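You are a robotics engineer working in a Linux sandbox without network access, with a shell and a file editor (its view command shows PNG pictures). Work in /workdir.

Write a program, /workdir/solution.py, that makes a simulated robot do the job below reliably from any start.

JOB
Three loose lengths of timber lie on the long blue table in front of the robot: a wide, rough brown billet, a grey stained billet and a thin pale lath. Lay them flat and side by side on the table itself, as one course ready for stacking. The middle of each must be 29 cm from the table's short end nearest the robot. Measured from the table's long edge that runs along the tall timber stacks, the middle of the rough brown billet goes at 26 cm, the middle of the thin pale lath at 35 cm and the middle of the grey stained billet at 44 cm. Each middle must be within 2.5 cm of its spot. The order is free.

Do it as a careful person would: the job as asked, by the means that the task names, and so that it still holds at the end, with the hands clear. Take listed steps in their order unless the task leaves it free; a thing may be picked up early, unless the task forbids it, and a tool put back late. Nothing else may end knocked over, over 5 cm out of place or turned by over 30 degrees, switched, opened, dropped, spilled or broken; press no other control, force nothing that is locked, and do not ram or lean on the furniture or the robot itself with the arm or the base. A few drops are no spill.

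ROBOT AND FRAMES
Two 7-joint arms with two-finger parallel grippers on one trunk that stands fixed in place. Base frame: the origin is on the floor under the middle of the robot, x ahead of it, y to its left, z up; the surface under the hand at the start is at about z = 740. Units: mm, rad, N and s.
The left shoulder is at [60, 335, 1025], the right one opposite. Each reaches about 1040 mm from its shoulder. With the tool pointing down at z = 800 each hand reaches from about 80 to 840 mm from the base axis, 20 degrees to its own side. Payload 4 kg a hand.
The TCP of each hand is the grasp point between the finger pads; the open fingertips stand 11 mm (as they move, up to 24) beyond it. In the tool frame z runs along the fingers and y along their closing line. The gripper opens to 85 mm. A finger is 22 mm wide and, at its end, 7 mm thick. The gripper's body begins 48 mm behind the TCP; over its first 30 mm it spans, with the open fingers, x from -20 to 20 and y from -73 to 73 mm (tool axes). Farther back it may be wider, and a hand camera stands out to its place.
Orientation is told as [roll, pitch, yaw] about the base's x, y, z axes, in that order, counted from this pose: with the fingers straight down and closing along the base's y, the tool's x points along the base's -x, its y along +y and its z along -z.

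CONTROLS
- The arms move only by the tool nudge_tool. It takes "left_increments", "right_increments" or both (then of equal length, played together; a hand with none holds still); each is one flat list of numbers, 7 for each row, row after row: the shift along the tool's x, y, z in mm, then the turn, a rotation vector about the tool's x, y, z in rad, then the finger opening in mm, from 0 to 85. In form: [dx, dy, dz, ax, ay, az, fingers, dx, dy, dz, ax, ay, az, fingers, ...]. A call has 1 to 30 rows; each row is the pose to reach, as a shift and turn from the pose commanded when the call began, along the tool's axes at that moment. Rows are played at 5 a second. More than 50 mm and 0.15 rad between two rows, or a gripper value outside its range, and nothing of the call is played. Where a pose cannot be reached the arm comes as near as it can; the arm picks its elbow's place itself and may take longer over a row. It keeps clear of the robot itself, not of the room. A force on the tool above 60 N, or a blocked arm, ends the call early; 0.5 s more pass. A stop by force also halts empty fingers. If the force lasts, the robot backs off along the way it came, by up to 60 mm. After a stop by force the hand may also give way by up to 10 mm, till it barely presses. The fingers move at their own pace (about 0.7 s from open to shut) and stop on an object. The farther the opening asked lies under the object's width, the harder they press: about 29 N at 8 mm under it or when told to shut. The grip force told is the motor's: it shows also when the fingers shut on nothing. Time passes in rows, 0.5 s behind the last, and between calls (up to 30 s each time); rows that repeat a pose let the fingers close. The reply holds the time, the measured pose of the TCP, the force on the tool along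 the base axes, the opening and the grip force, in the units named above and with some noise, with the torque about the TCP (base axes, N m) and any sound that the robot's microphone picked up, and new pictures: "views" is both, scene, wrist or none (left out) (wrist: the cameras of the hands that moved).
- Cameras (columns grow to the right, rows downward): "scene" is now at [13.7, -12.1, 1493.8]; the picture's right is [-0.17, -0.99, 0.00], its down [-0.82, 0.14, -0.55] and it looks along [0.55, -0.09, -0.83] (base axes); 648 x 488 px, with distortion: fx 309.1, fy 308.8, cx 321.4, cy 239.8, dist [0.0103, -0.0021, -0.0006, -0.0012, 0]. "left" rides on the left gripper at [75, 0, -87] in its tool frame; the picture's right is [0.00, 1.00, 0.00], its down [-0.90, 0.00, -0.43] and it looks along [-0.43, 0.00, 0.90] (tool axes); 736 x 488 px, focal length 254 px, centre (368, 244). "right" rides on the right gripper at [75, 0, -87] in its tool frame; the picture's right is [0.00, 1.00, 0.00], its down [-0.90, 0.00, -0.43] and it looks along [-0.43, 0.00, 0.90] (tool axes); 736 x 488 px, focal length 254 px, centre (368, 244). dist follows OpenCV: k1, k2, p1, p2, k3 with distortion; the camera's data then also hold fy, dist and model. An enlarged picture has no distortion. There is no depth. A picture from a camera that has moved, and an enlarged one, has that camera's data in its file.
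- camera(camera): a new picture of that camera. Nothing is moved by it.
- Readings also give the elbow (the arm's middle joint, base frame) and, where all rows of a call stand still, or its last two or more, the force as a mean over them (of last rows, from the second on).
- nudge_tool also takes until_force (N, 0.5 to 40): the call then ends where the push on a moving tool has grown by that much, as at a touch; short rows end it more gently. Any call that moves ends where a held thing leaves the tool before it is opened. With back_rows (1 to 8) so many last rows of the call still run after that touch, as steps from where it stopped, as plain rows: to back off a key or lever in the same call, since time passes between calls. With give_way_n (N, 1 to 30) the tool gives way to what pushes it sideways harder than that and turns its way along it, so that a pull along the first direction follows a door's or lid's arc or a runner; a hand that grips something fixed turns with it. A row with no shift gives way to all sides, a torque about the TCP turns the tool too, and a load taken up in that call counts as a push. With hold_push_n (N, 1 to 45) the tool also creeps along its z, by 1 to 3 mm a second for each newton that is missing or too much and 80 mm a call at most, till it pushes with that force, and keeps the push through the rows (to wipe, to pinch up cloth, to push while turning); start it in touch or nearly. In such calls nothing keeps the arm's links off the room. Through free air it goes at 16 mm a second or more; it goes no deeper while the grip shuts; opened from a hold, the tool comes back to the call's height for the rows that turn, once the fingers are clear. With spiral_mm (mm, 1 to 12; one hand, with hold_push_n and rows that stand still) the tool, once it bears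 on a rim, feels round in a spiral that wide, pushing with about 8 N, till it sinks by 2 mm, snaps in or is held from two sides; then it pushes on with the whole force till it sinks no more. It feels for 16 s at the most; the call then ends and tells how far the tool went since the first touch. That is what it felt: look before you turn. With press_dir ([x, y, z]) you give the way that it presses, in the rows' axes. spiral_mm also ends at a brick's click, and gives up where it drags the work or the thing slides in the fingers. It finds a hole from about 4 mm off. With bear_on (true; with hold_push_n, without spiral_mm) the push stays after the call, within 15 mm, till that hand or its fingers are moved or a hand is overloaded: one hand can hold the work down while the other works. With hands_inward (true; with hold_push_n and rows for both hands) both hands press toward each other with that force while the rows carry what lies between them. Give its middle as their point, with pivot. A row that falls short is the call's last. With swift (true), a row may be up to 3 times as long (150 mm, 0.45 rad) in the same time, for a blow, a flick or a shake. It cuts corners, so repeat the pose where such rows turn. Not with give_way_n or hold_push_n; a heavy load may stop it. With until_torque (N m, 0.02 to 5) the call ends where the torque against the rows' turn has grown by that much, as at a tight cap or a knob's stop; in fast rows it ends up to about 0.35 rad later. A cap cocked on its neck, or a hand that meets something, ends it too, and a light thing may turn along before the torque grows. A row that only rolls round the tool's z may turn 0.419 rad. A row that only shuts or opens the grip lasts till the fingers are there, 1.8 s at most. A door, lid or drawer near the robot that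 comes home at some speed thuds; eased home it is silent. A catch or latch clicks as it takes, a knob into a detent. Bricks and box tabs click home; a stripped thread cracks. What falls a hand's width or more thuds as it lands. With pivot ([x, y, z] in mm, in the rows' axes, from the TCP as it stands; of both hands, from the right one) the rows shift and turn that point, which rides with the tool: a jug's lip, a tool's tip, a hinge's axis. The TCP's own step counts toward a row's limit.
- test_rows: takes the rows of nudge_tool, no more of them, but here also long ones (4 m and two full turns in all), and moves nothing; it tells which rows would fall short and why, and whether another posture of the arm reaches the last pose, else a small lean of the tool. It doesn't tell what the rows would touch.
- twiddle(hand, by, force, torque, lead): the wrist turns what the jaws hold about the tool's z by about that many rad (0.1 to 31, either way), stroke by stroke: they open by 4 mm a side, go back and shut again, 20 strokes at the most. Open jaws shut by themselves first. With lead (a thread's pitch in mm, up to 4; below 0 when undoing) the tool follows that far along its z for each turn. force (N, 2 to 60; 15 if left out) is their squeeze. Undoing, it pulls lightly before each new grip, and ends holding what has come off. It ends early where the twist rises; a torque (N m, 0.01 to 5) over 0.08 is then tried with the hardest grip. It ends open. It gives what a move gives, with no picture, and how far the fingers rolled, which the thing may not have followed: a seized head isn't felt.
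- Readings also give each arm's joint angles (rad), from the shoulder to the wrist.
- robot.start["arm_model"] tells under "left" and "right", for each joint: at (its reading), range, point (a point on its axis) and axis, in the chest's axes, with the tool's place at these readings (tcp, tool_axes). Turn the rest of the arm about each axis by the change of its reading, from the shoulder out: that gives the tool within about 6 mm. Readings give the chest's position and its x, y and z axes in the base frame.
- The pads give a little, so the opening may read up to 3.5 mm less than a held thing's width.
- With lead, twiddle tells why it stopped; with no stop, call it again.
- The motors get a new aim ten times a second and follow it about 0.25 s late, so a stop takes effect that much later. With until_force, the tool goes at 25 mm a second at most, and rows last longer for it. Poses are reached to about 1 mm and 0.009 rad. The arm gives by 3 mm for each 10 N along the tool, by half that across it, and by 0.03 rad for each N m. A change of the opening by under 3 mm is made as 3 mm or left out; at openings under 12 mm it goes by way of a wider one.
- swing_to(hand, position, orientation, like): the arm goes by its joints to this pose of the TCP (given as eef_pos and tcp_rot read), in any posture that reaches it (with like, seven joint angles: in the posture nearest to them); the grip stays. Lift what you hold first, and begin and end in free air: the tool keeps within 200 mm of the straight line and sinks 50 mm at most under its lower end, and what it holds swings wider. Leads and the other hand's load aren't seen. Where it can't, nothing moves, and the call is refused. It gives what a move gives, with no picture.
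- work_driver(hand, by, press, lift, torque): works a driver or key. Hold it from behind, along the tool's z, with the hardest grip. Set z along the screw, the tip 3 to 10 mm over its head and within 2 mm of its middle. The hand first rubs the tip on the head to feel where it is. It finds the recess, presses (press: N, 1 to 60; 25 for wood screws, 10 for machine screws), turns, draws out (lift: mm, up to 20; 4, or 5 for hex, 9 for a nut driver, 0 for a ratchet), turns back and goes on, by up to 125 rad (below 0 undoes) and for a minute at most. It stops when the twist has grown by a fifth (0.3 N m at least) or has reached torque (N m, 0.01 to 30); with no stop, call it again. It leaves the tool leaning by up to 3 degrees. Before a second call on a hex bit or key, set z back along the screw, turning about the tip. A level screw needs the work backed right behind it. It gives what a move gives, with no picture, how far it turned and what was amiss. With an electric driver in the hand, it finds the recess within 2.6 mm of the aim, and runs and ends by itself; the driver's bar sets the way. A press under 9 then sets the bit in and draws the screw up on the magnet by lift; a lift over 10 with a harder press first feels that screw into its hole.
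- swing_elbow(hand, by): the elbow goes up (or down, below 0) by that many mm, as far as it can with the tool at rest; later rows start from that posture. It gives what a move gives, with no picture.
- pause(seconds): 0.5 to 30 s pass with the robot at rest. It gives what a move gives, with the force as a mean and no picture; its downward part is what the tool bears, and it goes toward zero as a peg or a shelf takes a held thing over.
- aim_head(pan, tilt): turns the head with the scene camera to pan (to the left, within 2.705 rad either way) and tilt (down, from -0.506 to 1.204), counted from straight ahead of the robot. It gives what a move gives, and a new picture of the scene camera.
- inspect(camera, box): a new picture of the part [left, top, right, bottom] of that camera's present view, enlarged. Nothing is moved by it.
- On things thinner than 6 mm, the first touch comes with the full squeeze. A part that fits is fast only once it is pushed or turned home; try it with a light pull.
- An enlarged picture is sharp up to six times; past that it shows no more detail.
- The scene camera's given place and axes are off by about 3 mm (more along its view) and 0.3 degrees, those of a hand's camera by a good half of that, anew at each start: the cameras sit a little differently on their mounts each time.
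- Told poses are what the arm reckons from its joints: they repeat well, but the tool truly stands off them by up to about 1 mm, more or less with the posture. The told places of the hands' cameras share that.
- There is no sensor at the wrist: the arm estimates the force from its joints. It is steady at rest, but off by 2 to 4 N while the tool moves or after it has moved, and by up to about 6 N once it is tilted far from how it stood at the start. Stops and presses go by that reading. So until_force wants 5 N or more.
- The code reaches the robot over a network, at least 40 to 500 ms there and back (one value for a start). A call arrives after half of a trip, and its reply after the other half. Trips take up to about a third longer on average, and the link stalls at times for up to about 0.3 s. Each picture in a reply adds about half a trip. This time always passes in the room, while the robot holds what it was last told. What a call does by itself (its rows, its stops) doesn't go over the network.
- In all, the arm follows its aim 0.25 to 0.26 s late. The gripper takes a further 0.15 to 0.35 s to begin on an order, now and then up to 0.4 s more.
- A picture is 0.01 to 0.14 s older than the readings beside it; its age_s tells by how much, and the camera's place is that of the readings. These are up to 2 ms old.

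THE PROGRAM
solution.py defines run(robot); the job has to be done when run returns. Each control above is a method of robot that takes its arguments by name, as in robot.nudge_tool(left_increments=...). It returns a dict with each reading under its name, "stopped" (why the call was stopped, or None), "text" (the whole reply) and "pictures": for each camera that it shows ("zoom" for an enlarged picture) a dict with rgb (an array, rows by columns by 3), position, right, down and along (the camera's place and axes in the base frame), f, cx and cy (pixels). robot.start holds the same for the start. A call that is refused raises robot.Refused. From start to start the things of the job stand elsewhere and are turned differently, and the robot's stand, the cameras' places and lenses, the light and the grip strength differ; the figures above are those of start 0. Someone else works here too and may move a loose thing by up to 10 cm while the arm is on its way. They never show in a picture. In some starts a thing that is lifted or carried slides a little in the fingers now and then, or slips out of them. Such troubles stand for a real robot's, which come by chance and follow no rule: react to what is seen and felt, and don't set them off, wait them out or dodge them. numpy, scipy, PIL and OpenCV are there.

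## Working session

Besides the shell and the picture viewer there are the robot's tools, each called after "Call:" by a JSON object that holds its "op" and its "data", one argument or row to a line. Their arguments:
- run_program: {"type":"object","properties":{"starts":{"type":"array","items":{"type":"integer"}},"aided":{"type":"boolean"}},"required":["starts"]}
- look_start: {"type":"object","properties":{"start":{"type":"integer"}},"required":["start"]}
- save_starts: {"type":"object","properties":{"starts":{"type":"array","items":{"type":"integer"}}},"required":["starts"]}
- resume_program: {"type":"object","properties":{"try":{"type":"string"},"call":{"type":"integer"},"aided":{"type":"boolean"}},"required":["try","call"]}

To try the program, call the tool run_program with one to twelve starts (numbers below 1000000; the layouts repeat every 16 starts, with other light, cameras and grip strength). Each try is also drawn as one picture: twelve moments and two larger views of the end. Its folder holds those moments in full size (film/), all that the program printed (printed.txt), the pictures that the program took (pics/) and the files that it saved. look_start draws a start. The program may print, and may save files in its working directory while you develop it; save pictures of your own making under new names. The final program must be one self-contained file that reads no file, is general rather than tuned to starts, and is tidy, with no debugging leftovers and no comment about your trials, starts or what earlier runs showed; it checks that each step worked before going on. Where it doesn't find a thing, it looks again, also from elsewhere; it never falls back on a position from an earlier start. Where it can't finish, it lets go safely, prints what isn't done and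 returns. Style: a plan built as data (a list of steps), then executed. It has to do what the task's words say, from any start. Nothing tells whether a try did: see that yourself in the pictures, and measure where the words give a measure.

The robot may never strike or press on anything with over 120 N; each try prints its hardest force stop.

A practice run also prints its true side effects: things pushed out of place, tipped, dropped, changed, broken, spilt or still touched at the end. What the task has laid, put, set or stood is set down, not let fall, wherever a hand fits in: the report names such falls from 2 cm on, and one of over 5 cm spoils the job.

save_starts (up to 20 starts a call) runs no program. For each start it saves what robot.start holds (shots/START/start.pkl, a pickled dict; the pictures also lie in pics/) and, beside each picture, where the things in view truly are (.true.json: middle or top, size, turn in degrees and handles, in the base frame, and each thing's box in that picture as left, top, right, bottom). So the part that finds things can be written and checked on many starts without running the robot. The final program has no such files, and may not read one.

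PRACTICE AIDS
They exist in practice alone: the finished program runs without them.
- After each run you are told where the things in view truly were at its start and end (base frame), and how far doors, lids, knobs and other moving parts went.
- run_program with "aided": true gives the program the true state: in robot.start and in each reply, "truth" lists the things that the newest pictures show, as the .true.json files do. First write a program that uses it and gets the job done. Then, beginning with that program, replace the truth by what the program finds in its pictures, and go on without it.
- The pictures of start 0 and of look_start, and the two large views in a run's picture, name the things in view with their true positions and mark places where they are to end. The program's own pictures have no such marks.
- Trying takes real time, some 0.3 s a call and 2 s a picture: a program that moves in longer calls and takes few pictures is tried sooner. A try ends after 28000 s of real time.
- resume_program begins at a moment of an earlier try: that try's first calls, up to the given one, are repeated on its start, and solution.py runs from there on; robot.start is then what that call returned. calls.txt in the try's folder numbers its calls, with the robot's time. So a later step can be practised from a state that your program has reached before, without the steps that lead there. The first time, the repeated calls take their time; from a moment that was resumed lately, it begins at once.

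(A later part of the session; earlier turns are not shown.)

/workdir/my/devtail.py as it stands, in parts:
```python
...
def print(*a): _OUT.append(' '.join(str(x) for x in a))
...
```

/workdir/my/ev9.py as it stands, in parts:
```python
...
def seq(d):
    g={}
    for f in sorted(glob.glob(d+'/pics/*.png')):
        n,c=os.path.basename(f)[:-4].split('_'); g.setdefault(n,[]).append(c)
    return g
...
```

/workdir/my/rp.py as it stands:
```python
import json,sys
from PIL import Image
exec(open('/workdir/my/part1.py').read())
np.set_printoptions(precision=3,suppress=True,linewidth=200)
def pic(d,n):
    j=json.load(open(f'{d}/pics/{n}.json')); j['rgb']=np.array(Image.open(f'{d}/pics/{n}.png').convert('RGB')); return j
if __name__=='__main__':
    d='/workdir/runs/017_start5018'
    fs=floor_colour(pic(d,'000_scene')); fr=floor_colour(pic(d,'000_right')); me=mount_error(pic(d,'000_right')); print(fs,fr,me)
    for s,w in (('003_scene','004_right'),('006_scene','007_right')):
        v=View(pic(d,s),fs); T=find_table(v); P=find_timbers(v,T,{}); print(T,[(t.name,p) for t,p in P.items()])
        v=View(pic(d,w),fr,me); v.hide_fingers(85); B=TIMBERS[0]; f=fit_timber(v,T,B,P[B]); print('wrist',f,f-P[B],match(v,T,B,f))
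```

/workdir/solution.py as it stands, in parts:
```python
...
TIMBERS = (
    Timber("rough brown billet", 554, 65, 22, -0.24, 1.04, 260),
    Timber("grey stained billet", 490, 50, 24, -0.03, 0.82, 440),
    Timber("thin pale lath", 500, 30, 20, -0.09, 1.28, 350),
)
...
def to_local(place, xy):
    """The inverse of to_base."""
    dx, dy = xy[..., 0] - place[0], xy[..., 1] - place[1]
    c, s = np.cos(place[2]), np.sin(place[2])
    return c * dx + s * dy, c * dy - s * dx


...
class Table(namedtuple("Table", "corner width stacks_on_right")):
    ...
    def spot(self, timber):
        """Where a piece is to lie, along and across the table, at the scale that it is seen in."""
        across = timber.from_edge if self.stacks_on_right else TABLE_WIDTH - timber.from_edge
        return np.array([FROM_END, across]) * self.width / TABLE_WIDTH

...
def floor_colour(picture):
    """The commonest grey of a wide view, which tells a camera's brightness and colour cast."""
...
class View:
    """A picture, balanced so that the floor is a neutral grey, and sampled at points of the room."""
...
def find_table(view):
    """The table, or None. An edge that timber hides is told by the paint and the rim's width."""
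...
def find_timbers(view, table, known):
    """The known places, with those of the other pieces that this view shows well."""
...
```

View /workdir/runs/018_start5018/film.png

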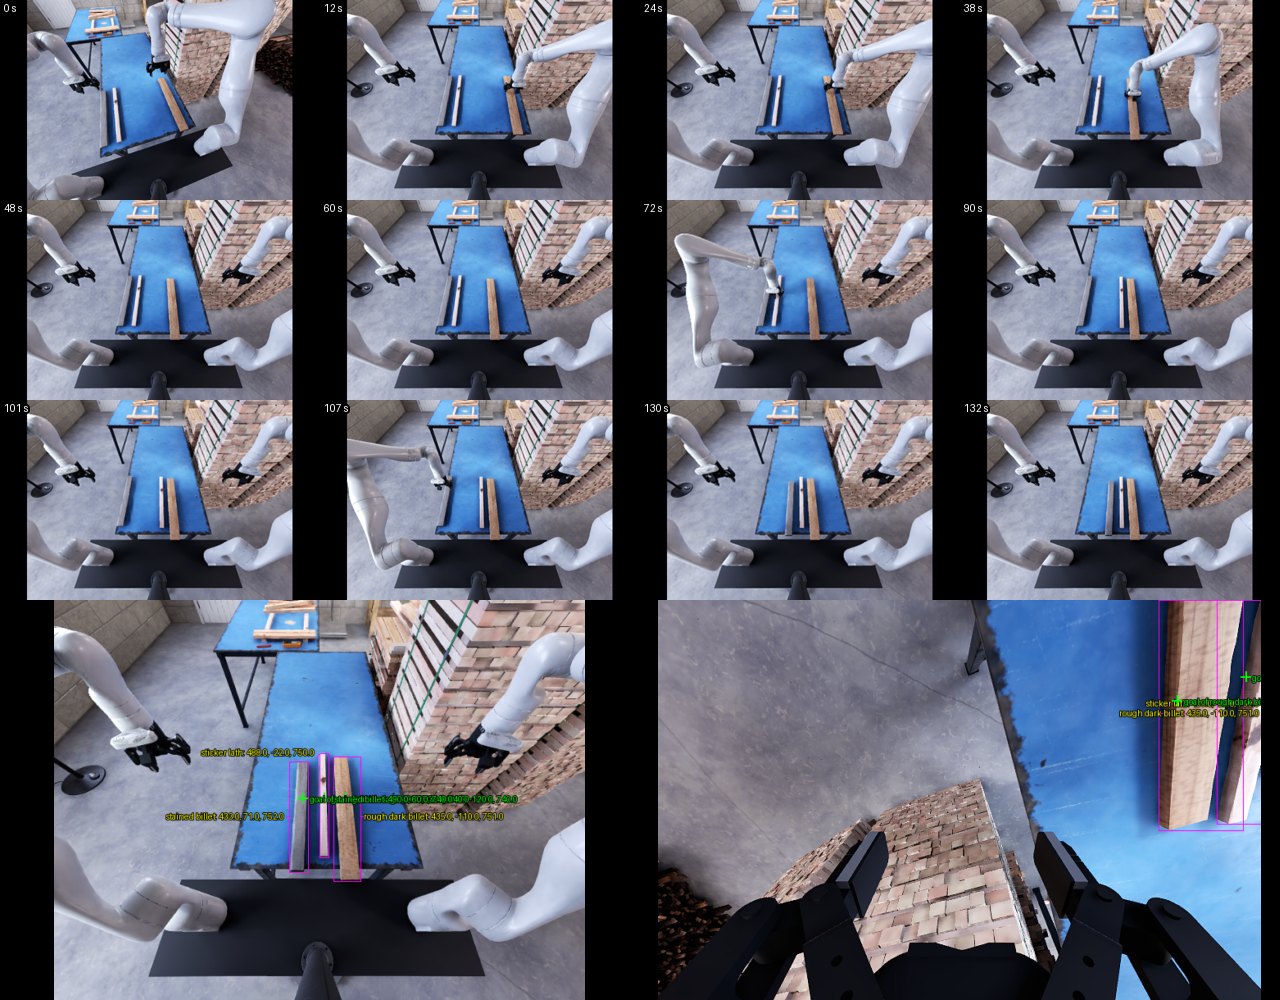

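Call:
{"op": "run_program", "data": {
  "starts": [7000,7001,7002,7003,7004,7005,7006,7007,7008,7009,7010,7011],
  "aided": false
}}

```text
start 7000: the program ran to its end; ended at 95 s after 42 calls; force stops 0; side effects: none; picture: runs/020_start7000/film.png
truly, at the start (base frame, mm): rough dark billet middle [529.0, -245.0, 751.0], turned 90.0 degrees; far table top top [420.0, -30.0, 740.0], turned 90.0 degrees; sticker lath middle [506.0, 145.0, 750.0], turned 90.0 degrees; stained billet middle [578.0, 273.0, 752.0], turned 90.0 degrees
truly, at the end (base frame, mm): rough dark billet middle [533.0, -115.0, 751.0], turned 90.0 degrees; far table top top [420.0, -30.0, 740.0], turned 90.0 degrees; sticker lath middle [537.0, -22.0, 750.0], turned 90.0 degrees; stained billet middle [540.0, 72.0, 752.0], turned 90.0 degrees
done: the three pieces lie on their spots

start 7001: the program ran to its end; ended at 84 s after 44 calls; force stops 0; side effects: none; picture: runs/020_start7001/film.png
truly, at the start (base frame, mm): rough dark billet middle [485.0, -208.0, 751.0], turned 90.0 degrees; far table top top [420.0, -30.0, 740.0], turned 90.0 degrees; sticker lath middle [547.0, 124.0, 750.0], turned 90.0 degrees; stained billet middle [505.0, 266.0, 752.0], turned 90.0 degrees
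truly, at the end (base frame, mm): rough dark billet middle [538.0, -115.0, 751.0], turned 91.0 degrees; far table top top [420.0, -30.0, 740.0], turned 90.0 degrees; sticker lath middle [539.0, -24.0, 750.0], turned 90.0 degrees; stained billet middle [540.0, 67.0, 752.0], turned 90.0 degrees
done: the three pieces lie on their spots

start 7002: the program ran to its end; ended at 97 s after 42 calls; force stops 0; side effects: none; picture: runs/020_start7002/film.png
truly, at the start (base frame, mm): rough dark billet middle [470.0, -274.0, 751.0], turned 90.0 degrees; far table top top [370.0, -30.0, 740.0], turned 90.0 degrees; sticker lath middle [505.0, 181.0, 750.0], turned 90.0 degrees; stained billet middle [498.0, 279.0, 752.0], turned 90.0 degrees
truly, at the end (base frame, mm): rough dark billet middle [485.0, -115.0, 751.0], turned 90.0 degrees; far table top top [370.0, -30.0, 740.0], turned 90.0 degrees; sticker lath middle [494.0, -24.0, 750.0], turned 90.0 degrees; stained billet middle [488.0, 68.0, 752.0], turned 90.0 degrees
done: the three pieces lie on their spots

start 7003: the program ran to its end; ended at 84 s after 43 calls; force stops 0; side effects: none; picture: runs/020_start7003/film.png
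truly, at the start (base frame, mm): rough dark billet middle [566.0, -209.0, 751.0], turned 90.0 degrees; far table top top [420.0, -30.0, 740.0], turned 90.0 degrees; sticker lath middle [525.0, 164.0, 750.0], turned 90.0 degrees; stained billet middle [482.0, 269.0, 752.0], turned 90.0 degrees
truly, at the end (base frame, mm): rough dark billet middle [535.0, -117.0, 751.0], turned 90.0 degrees; far table top top [420.0, -30.0, 740.0], turned 90.0 degrees; sticker lath middle [538.0, -25.0, 750.0], turned 90.0 degrees; stained billet middle [544.0, 67.0, 752.0], turned 90.0 degrees
done: the three pieces lie on their spots

start 7004: the program ran to its end; ended at 87 s after 42 calls; force stops 0; side effects: none; picture: runs/020_start7004/film.png
truly, at the start (base frame, mm): rough dark billet middle [529.0, -273.0, 751.0], turned 90.0 degrees; far table top top [420.0, 20.0, 740.0], turned 90.0 degrees; sticker lath middle [578.0, 152.0, 750.0], turned 90.0 degrees; stained billet middle [474.0, 315.0, 752.0], turned 90.0 degrees
truly, at the end (base frame, mm): rough dark billet middle [536.0, -65.0, 751.0], turned 89.0 degrees; far table top top [420.0, 20.0, 740.0], turned 90.0 degrees; sticker lath middle [535.0, 26.0, 750.0], turned 90.0 degrees; stained billet middle [540.0, 119.0, 752.0], turned 90.0 degrees
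done: the three pieces lie on their spots

start 7005: the program ran to its end; ended at 86 s after 42 calls; force stops 0; side effects: none; picture: runs/020_start7005/film.png
truly, at the start (base frame, mm): rough dark billet middle [471.0, -146.0, 751.0], turned 90.0 degrees; far table top top [420.0, -30.0, 740.0], turned 90.0 degrees; sticker lath middle [494.0, 204.0, 750.0], turned 90.0 degrees; stained billet middle [429.0, 260.0, 752.0], turned 90.0 degrees
truly, at the end (base frame, mm): rough dark billet middle [540.0, -115.0, 751.0], turned 90.0 degrees; far table top top [420.0, -30.0, 740.0], turned 90.0 degrees; sticker lath middle [540.0, -24.0, 750.0], turned 90.0 degrees; stained billet middle [544.0, 69.0, 752.0], turned 90.0 degrees
done: the three pieces lie on their spots

start 7006: the program ran to its end; ended at 89 s after 42 calls; force stops 0; side effects: none; picture: runs/020_start7006/film.png
truly, at the start (base frame, mm): rough dark billet middle [605.0, -214.0, 751.0], turned 90.0 degrees; far table top top [470.0, 20.0, 740.0], turned 90.0 degrees; sticker lath middle [586.0, 235.0, 750.0], turned 90.0 degrees; stained billet middle [485.0, 312.0, 752.0], turned 90.0 degrees
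truly, at the end (base frame, mm): rough dark billet middle [584.0, -64.0, 751.0], turned 90.0 degrees; far table top top [470.0, 20.0, 740.0], turned 90.0 degrees; sticker lath middle [585.0, 25.0, 750.0], turned 90.0 degrees; stained billet middle [589.0, 120.0, 752.0], turned 90.0 degrees
done: the three pieces lie on their spots

start 7007: the program ran to its end; ended at 90 s after 42 calls; force stops 0; side effects: none; picture: runs/020_start7007/film.png
truly, at the start (base frame, mm): rough dark billet middle [526.0, -323.0, 751.0], turned 90.0 degrees; far table top top [420.0, -30.0, 740.0], turned 90.0 degrees; sticker lath middle [567.0, 113.0, 750.0], turned 90.0 degrees; stained billet middle [431.0, 267.0, 752.0], turned 90.0 degrees
truly, at the end (base frame, mm): rough dark billet middle [537.0, -114.0, 751.0], turned 90.0 degrees; far table top top [420.0, -30.0, 740.0], turned 90.0 degrees; sticker lath middle [539.0, -24.0, 750.0], turned 90.0 degrees; stained billet middle [542.0, 68.0, 752.0], turned 90.0 degrees
done: the three pieces lie on their spots

start 7008: the program ran to its end; ended at 96 s after 42 calls; force stops 0; side effects: none; picture: runs/020_start7008/film.png
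truly, at the start (base frame, mm): rough dark billet middle [566.0, -313.0, 751.0], turned 90.0 degrees; far table top top [420.0, -80.0, 740.0], turned 90.0 degrees; sticker lath middle [559.0, 114.0, 750.0], turned 90.0 degrees; stained billet middle [490.0, 229.0, 752.0], turned 90.0 degrees
truly, at the end (base frame, mm): rough dark billet middle [536.0, -164.0, 751.0], turned 90.0 degrees; far table top top [420.0, -80.0, 740.0], turned 90.0 degrees; sticker lath middle [538.0, -75.0, 750.0], turned 90.0 degrees; stained billet middle [542.0, 17.0, 752.0], turned 90.0 degrees
done: the three pieces lie on their spots

start 7009: the program ran to its end; ended at 94 s after 42 calls; force stops 0; side effects: none; picture: runs/020_start7009/film.png
truly, at the start (base frame, mm): rough dark billet middle [451.0, -235.0, 751.0], turned 90.0 degrees; far table top top [420.0, 20.0, 740.0], turned 90.0 degrees; sticker lath middle [444.0, 192.0, 750.0], turned 90.0 degrees; stained billet middle [486.0, 328.0, 752.0], turned 90.0 degrees
truly, at the end (base frame, mm): rough dark billet middle [538.0, -67.0, 751.0], turned 90.0 degrees; far table top top [420.0, 20.0, 740.0], turned 90.0 degrees; sticker lath middle [538.0, 25.0, 750.0], turned 90.0 degrees; stained billet middle [542.0, 120.0, 752.0], turned 90.0 degrees
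done: the three pieces lie on their spots

start 7010: the program ran to its end; ended at 91 s after 42 calls; force stops 0; side effects: none; picture: runs/020_start7010/film.png
truly, at the start (base frame, mm): rough dark billet middle [485.0, -147.0, 751.0], turned 90.0 degrees; far table top top [420.0, 20.0, 740.0], turned 90.0 degrees; sticker lath middle [426.0, 174.0, 750.0], turned 90.0 degrees; stained billet middle [528.0, 313.0, 752.0], turned 90.0 degrees
truly, at the end (base frame, mm): rough dark billet middle [535.0, -66.0, 751.0], turned 91.0 degrees; far table top top [420.0, 20.0, 740.0], turned 90.0 degrees; sticker lath middle [536.0, 25.0, 750.0], turned 90.0 degrees; stained billet middle [536.0, 119.0, 752.0], turned 90.0 degrees
done: the three pieces lie on their spots

start 7011: the program ran to its end; ended at 99 s after 43 calls; force stops 0; side effects: none; picture: runs/020_start7011/film.png
truly, at the start (base frame, mm): rough dark billet middle [559.0, -281.0, 751.0], turned 90.0 degrees; far table top top [420.0, 20.0, 740.0], turned 90.0 degrees; sticker lath middle [561.0, 231.0, 750.0], turned 90.0 degrees; stained billet middle [465.0, 320.0, 752.0], turned 90.0 degrees
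truly, at the end (base frame, mm): rough dark billet middle [538.0, -68.0, 751.0], turned 90.0 degrees; far table top top [420.0, 20.0, 740.0], turned 90.0 degrees; sticker lath middle [540.0, 26.0, 750.0], turned 90.0 degrees; stained billet middle [541.0, 122.0, 752.0], turned 90.0 degrees
done: the three pieces lie on their spots
```

Call:
{"op": "run_program", "data": {
  "starts": [7012,7013,7014,7015,48271,130363,271829,314160,577217,693148,866026,999331],
  "aided": false
}}

```text
start 7012: the program ran to its end; ended at 100 s after 43 calls; force stops 0; side effects: none; picture: runs/021_start7012/film.png
truly, at the start (base frame, mm): rough dark billet middle [526.0, -335.0, 751.0], turned 90.0 degrees; far table top top [420.0, -80.0, 740.0], turned 90.0 degrees; sticker lath middle [557.0, 44.0, 750.0], turned 90.0 degrees; stained billet middle [574.0, 206.0, 752.0], turned 90.0 degrees
truly, at the end (base frame, mm): rough dark billet middle [537.0, -167.0, 751.0], turned 91.0 degrees; far table top top [420.0, -80.0, 740.0], turned 90.0 degrees; sticker lath middle [540.0, -76.0, 750.0], turned 90.0 degrees; stained billet middle [542.0, 17.0, 752.0], turned 90.0 degrees
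done: the three pieces lie on their spots

start 7013: the program ran to its end; ended at 130 s after 57 calls; force stops 0; side effects: none; picture: runs/021_start7013/film.png
truly, at the start (base frame, mm): rough dark billet middle [546.0, -299.0, 751.0], turned 90.0 degrees; far table top top [470.0, 20.0, 740.0], turned 90.0 degrees; sticker lath middle [748.0, 200.0, 750.0], turned 90.0 degrees; stained billet middle [626.0, 328.0, 752.0], turned 90.0 degrees
truly, at the end (base frame, mm): rough dark billet middle [584.0, -64.0, 751.0], turned 90.0 degrees; far table top top [470.0, 20.0, 740.0], turned 90.0 degrees; sticker lath middle [586.0, 25.0, 750.0], turned 90.0 degrees; stained billet middle [589.0, 120.0, 752.0], turned 90.0 degrees
planning anew: the rough brown billet does not lie as planned
done: the three pieces lie on their spots

start 7014: the program ran to its end; ended at 94 s after 42 calls; force stops 0; side effects: none; picture: runs/021_start7014/film.png
truly, at the start (base frame, mm): rough dark billet middle [603.0, -329.0, 751.0], turned 90.0 degrees; far table top top [470.0, -30.0, 740.0], turned 90.0 degrees; sticker lath middle [532.0, 179.0, 750.0], turned 90.0 degrees; stained billet middle [606.0, 275.0, 752.0], turned 90.0 degrees
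truly, at the end (base frame, mm): rough dark billet middle [585.0, -118.0, 751.0], turned 90.0 degrees; far table top top [470.0, -30.0, 740.0], turned 90.0 degrees; sticker lath middle [592.0, -23.0, 750.0], turned 90.0 degrees; stained billet middle [589.0, 72.0, 752.0], turned 91.0 degrees
done: the three pieces lie on their spots

start 7015: the program ran to its end; ended at 82 s after 42 calls; force stops 0; side effects: none; picture: runs/021_start7015/film.png
truly, at the start (base frame, mm): rough dark billet middle [451.0, -178.0, 751.0], turned 90.0 degrees; far table top top [420.0, -80.0, 740.0], turned 90.0 degrees; sticker lath middle [483.0, 6.0, 750.0], turned 90.0 degrees; stained billet middle [535.0, 223.0, 752.0], turned 90.0 degrees
truly, at the end (base frame, mm): rough dark billet middle [539.0, -166.0, 751.0], turned 90.0 degrees; far table top top [420.0, -80.0, 740.0], turned 90.0 degrees; sticker lath middle [541.0, -75.0, 750.0], turned 90.0 degrees; stained billet middle [542.0, 21.0, 752.0], turned 90.0 degrees
done: the three pieces lie on their spots

start 48271: the program ran to its end; ended at 87 s after 43 calls; force stops 0; side effects: none; picture: runs/021_start48271/film.png
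truly, at the start (base frame, mm): rough dark billet middle [526.0, -323.0, 751.0], turned 90.0 degrees; far table top top [420.0, -30.0, 740.0], turned 90.0 degrees; sticker lath middle [567.0, 113.0, 750.0], turned 90.0 degrees; stained billet middle [431.0, 267.0, 752.0], turned 90.0 degrees
truly, at the end (base frame, mm): rough dark billet middle [542.0, -117.0, 751.0], turned 90.0 degrees; far table top top [420.0, -30.0, 740.0], turned 90.0 degrees; sticker lath middle [538.0, -23.0, 750.0], turned 90.0 degrees; stained billet middle [542.0, 68.0, 752.0], turned 90.0 degrees
done: the three pieces lie on their spots

start 130363: the program ran to its end; ended at 94 s after 42 calls; force stops 0; side effects: none; picture: runs/021_start130363/film.png
truly, at the start (base frame, mm): rough dark billet middle [566.0, -209.0, 751.0], turned 90.0 degrees; far table top top [420.0, -30.0, 740.0], turned 90.0 degrees; sticker lath middle [525.0, 164.0, 750.0], turned 90.0 degrees; stained billet middle [482.0, 269.0, 752.0], turned 90.0 degrees
truly, at the end (base frame, mm): rough dark billet middle [537.0, -115.0, 751.0], turned 90.0 degrees; far table top top [420.0, -30.0, 740.0], turned 90.0 degrees; sticker lath middle [539.0, -23.0, 750.0], turned 90.0 degrees; stained billet middle [545.0, 70.0, 752.0], turned 90.0 degrees
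done: the three pieces lie on their spots

start 271829: the program ran to its end; ended at 120 s after 55 calls; force stops 0; side effects: none; picture: runs/021_start271829/film.png
truly, at the start (base frame, mm): rough dark billet middle [546.0, -299.0, 751.0], turned 90.0 degrees; far table top top [470.0, 20.0, 740.0], turned 90.0 degrees; sticker lath middle [748.0, 200.0, 750.0], turned 90.0 degrees; stained billet middle [626.0, 328.0, 752.0], turned 90.0 degrees
truly, at the end (base frame, mm): rough dark billet middle [585.0, -64.0, 751.0], turned 91.0 degrees; far table top top [470.0, 20.0, 740.0], turned 90.0 degrees; sticker lath middle [589.0, 24.0, 750.0], turned 90.0 degrees; stained billet middle [591.0, 118.0, 752.0], turned 91.0 degrees
planning anew: the rough brown billet does not lie as planned
done: the three pieces lie on their spots

start 314160: the program ran to its end; ended at 84 s after 42 calls; force stops 0; side effects: none; picture: runs/021_start314160/film.png
truly, at the start (base frame, mm): rough dark billet middle [566.0, -313.0, 751.0], turned 90.0 degrees; far table top top [420.0, -80.0, 740.0], turned 90.0 degrees; sticker lath middle [559.0, 114.0, 750.0], turned 90.0 degrees; stained billet middle [490.0, 229.0, 752.0], turned 90.0 degrees
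truly, at the end (base frame, mm): rough dark billet middle [534.0, -163.0, 751.0], turned 90.0 degrees; far table top top [420.0, -80.0, 740.0], turned 90.0 degrees; sticker lath middle [539.0, -74.0, 750.0], turned 90.0 degrees; stained billet middle [543.0, 19.0, 752.0], turned 90.0 degrees
done: the three pieces lie on their spots

start 577217: the program ran to its end; ended at 82 s after 42 calls; force stops 0; side effects: none; picture: runs/021_start577217/film.png
truly, at the start (base frame, mm): rough dark billet middle [451.0, -235.0, 751.0], turned 90.0 degrees; far table top top [420.0, 20.0, 740.0], turned 90.0 degrees; sticker lath middle [444.0, 192.0, 750.0], turned 90.0 degrees; stained billet middle [486.0, 328.0, 752.0], turned 90.0 degrees
truly, at the end (base frame, mm): rough dark billet middle [537.0, -65.0, 751.0], turned 90.0 degrees; far table top top [420.0, 20.0, 740.0], turned 90.0 degrees; sticker lath middle [541.0, 27.0, 750.0], turned 90.0 degrees; stained billet middle [544.0, 119.0, 752.0], turned 90.0 degrees
done: the three pieces lie on their spots

start 693148: the program ran to its end; ended at 105 s after 42 calls; force stops 0; side effects: none; picture: runs/021_start693148/film.png
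truly, at the start (base frame, mm): rough dark billet middle [529.0, -273.0, 751.0], turned 90.0 degrees; far table top top [420.0, 20.0, 740.0], turned 90.0 degrees; sticker lath middle [578.0, 152.0, 750.0], turned 90.0 degrees; stained billet middle [474.0, 315.0, 752.0], turned 90.0 degrees
truly, at the end (base frame, mm): rough dark billet middle [533.0, -65.0, 751.0], turned 90.0 degrees; far table top top [420.0, 20.0, 740.0], turned 90.0 degrees; sticker lath middle [537.0, 25.0, 750.0], turned 90.0 degrees; stained billet middle [543.0, 118.0, 752.0], turned 90.0 degrees
done: the three pieces lie on their spots

start 866026: the program ran to its end; ended at 80 s after 42 calls; force stops 0; side effects: none; picture: runs/021_start866026/film.png
truly, at the start (base frame, mm): rough dark billet middle [470.0, -274.0, 751.0], turned 90.0 degrees; far table top top [370.0, -30.0, 740.0], turned 90.0 degrees; sticker lath middle [505.0, 181.0, 750.0], turned 90.0 degrees; stained billet middle [498.0, 279.0, 752.0], turned 90.0 degrees
truly, at the end (base frame, mm): rough dark billet middle [488.0, -113.0, 751.0], turned 90.0 degrees; far table top top [370.0, -30.0, 740.0], turned 90.0 degrees; sticker lath middle [488.0, -22.0, 750.0], turned 90.0 degrees; stained billet middle [489.0, 71.0, 752.0], turned 90.0 degrees
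done: the three pieces lie on their spots

start 999331: the program ran to its end; ended at 104 s after 42 calls; force stops 0; side effects: none; picture: runs/021_start999331/film.png
truly, at the start (base frame, mm): rough dark billet middle [559.0, -281.0, 751.0], turned 90.0 degrees; far table top top [420.0, 20.0, 740.0], turned 90.0 degrees; sticker lath middle [561.0, 231.0, 750.0], turned 90.0 degrees; stained billet middle [465.0, 320.0, 752.0], turned 90.0 degrees
truly, at the end (base frame, mm): rough dark billet middle [539.0, -67.0, 751.0], turned 90.0 degrees; far table top top [420.0, 20.0, 740.0], turned 90.0 degrees; sticker lath middle [539.0, 27.0, 750.0], turned 90.0 degrees; stained billet middle [547.0, 121.0, 752.0], turned 90.0 degrees
done: the three pieces lie on their spots
```

```bash
cd /workdir/my; md5sum ../solution.py ../runs/02[01]_*/solution.py | cut -c1-32 | sort | uniq -c; cat > t9.py <<'E'
from ev9 import *
for d in ('021_start7013','021_start271829'):
    d='/workdir/runs/'+d; fl=floor_colour(pic(d,'000_scene'))
    for n in [n for n,cs in seq(d).items() if cs==['scene']][:3]:
        v=View(pic(d,n+'_scene'),fl); T=find_table(v); P=find_timbers(v,T,{}); B=TIMBERS[0]
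        print(d[-10:],n,T.corner,'brown off its spot',np.array(to_local(T.corner,P[B]))-T.spot(B))
E
python3 t9.py; cat ../runs/02[01]_*/printed.txt | sort | uniq -c
```

```text
     25 2d5d4e0676befc69b44b52e5a15dd694
_start7013 005 [ 302.563 -330.156    0.001] brown off its spot [ -41.394 -221.609]
_start7013 021 [ 302.215 -323.575   -0.001] brown off its spot [  3.769 -13.676]
_start7013 037 [ 302.186 -323.622   -0.001] brown off its spot [ 0.724 -0.704]
tart271829 003 [ 301.179 -329.527    0.009] brown off its spot [ -42.215 -221.659]
tart271829 019 [ 300.806 -323.917    0.007] brown off its spot [  1.845 -11.678]
tart271829 035 [ 300.859 -323.932    0.007] brown off its spot [0.817 0.32 ]
     24 done: the three pieces lie on their spots
      2 planning anew: the rough brown billet does not lie as planned
```

View /workdir/runs/021_start271829/film.png

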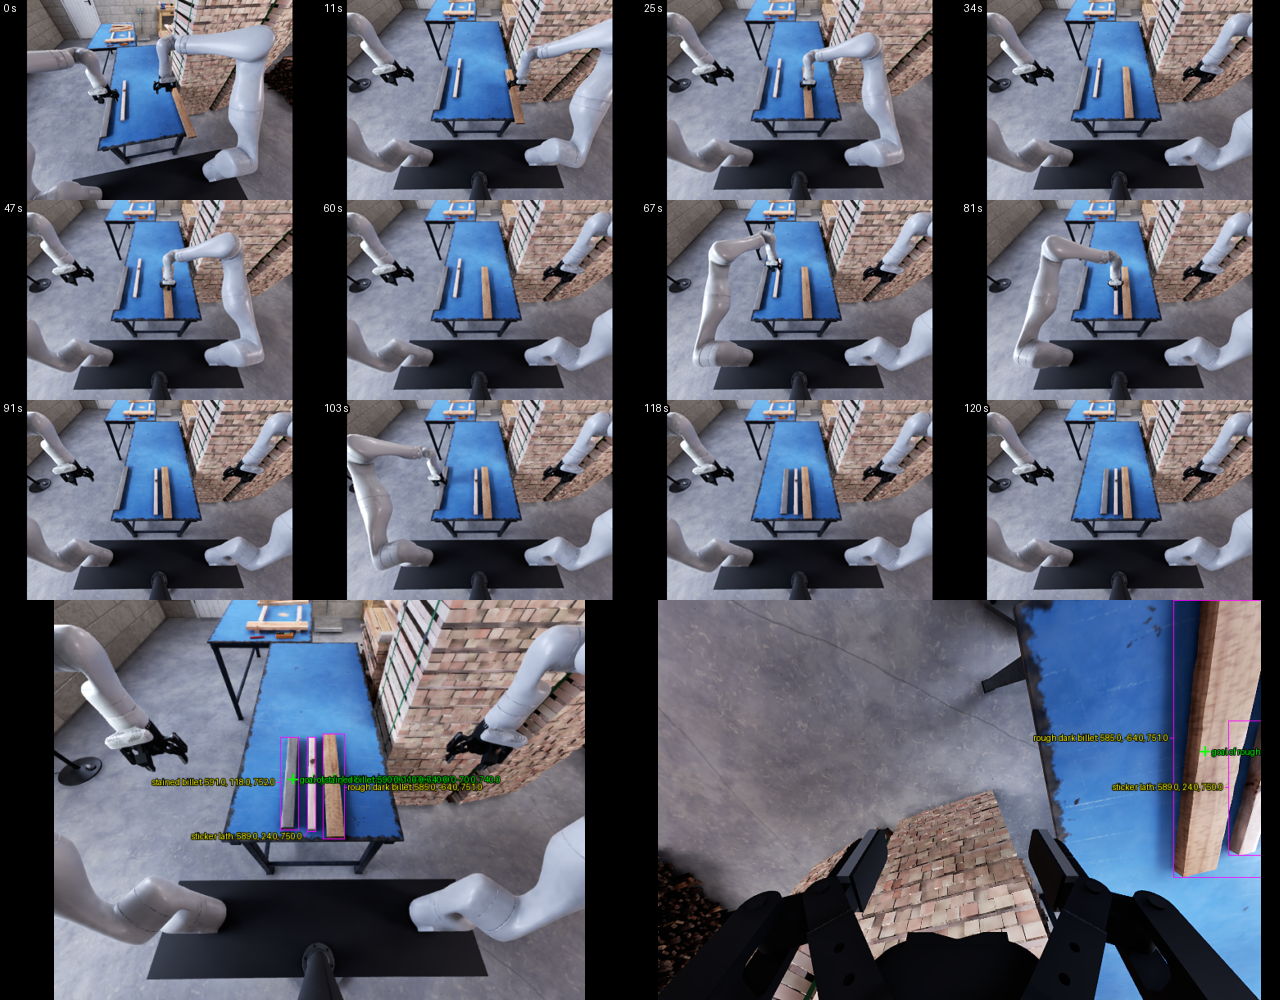

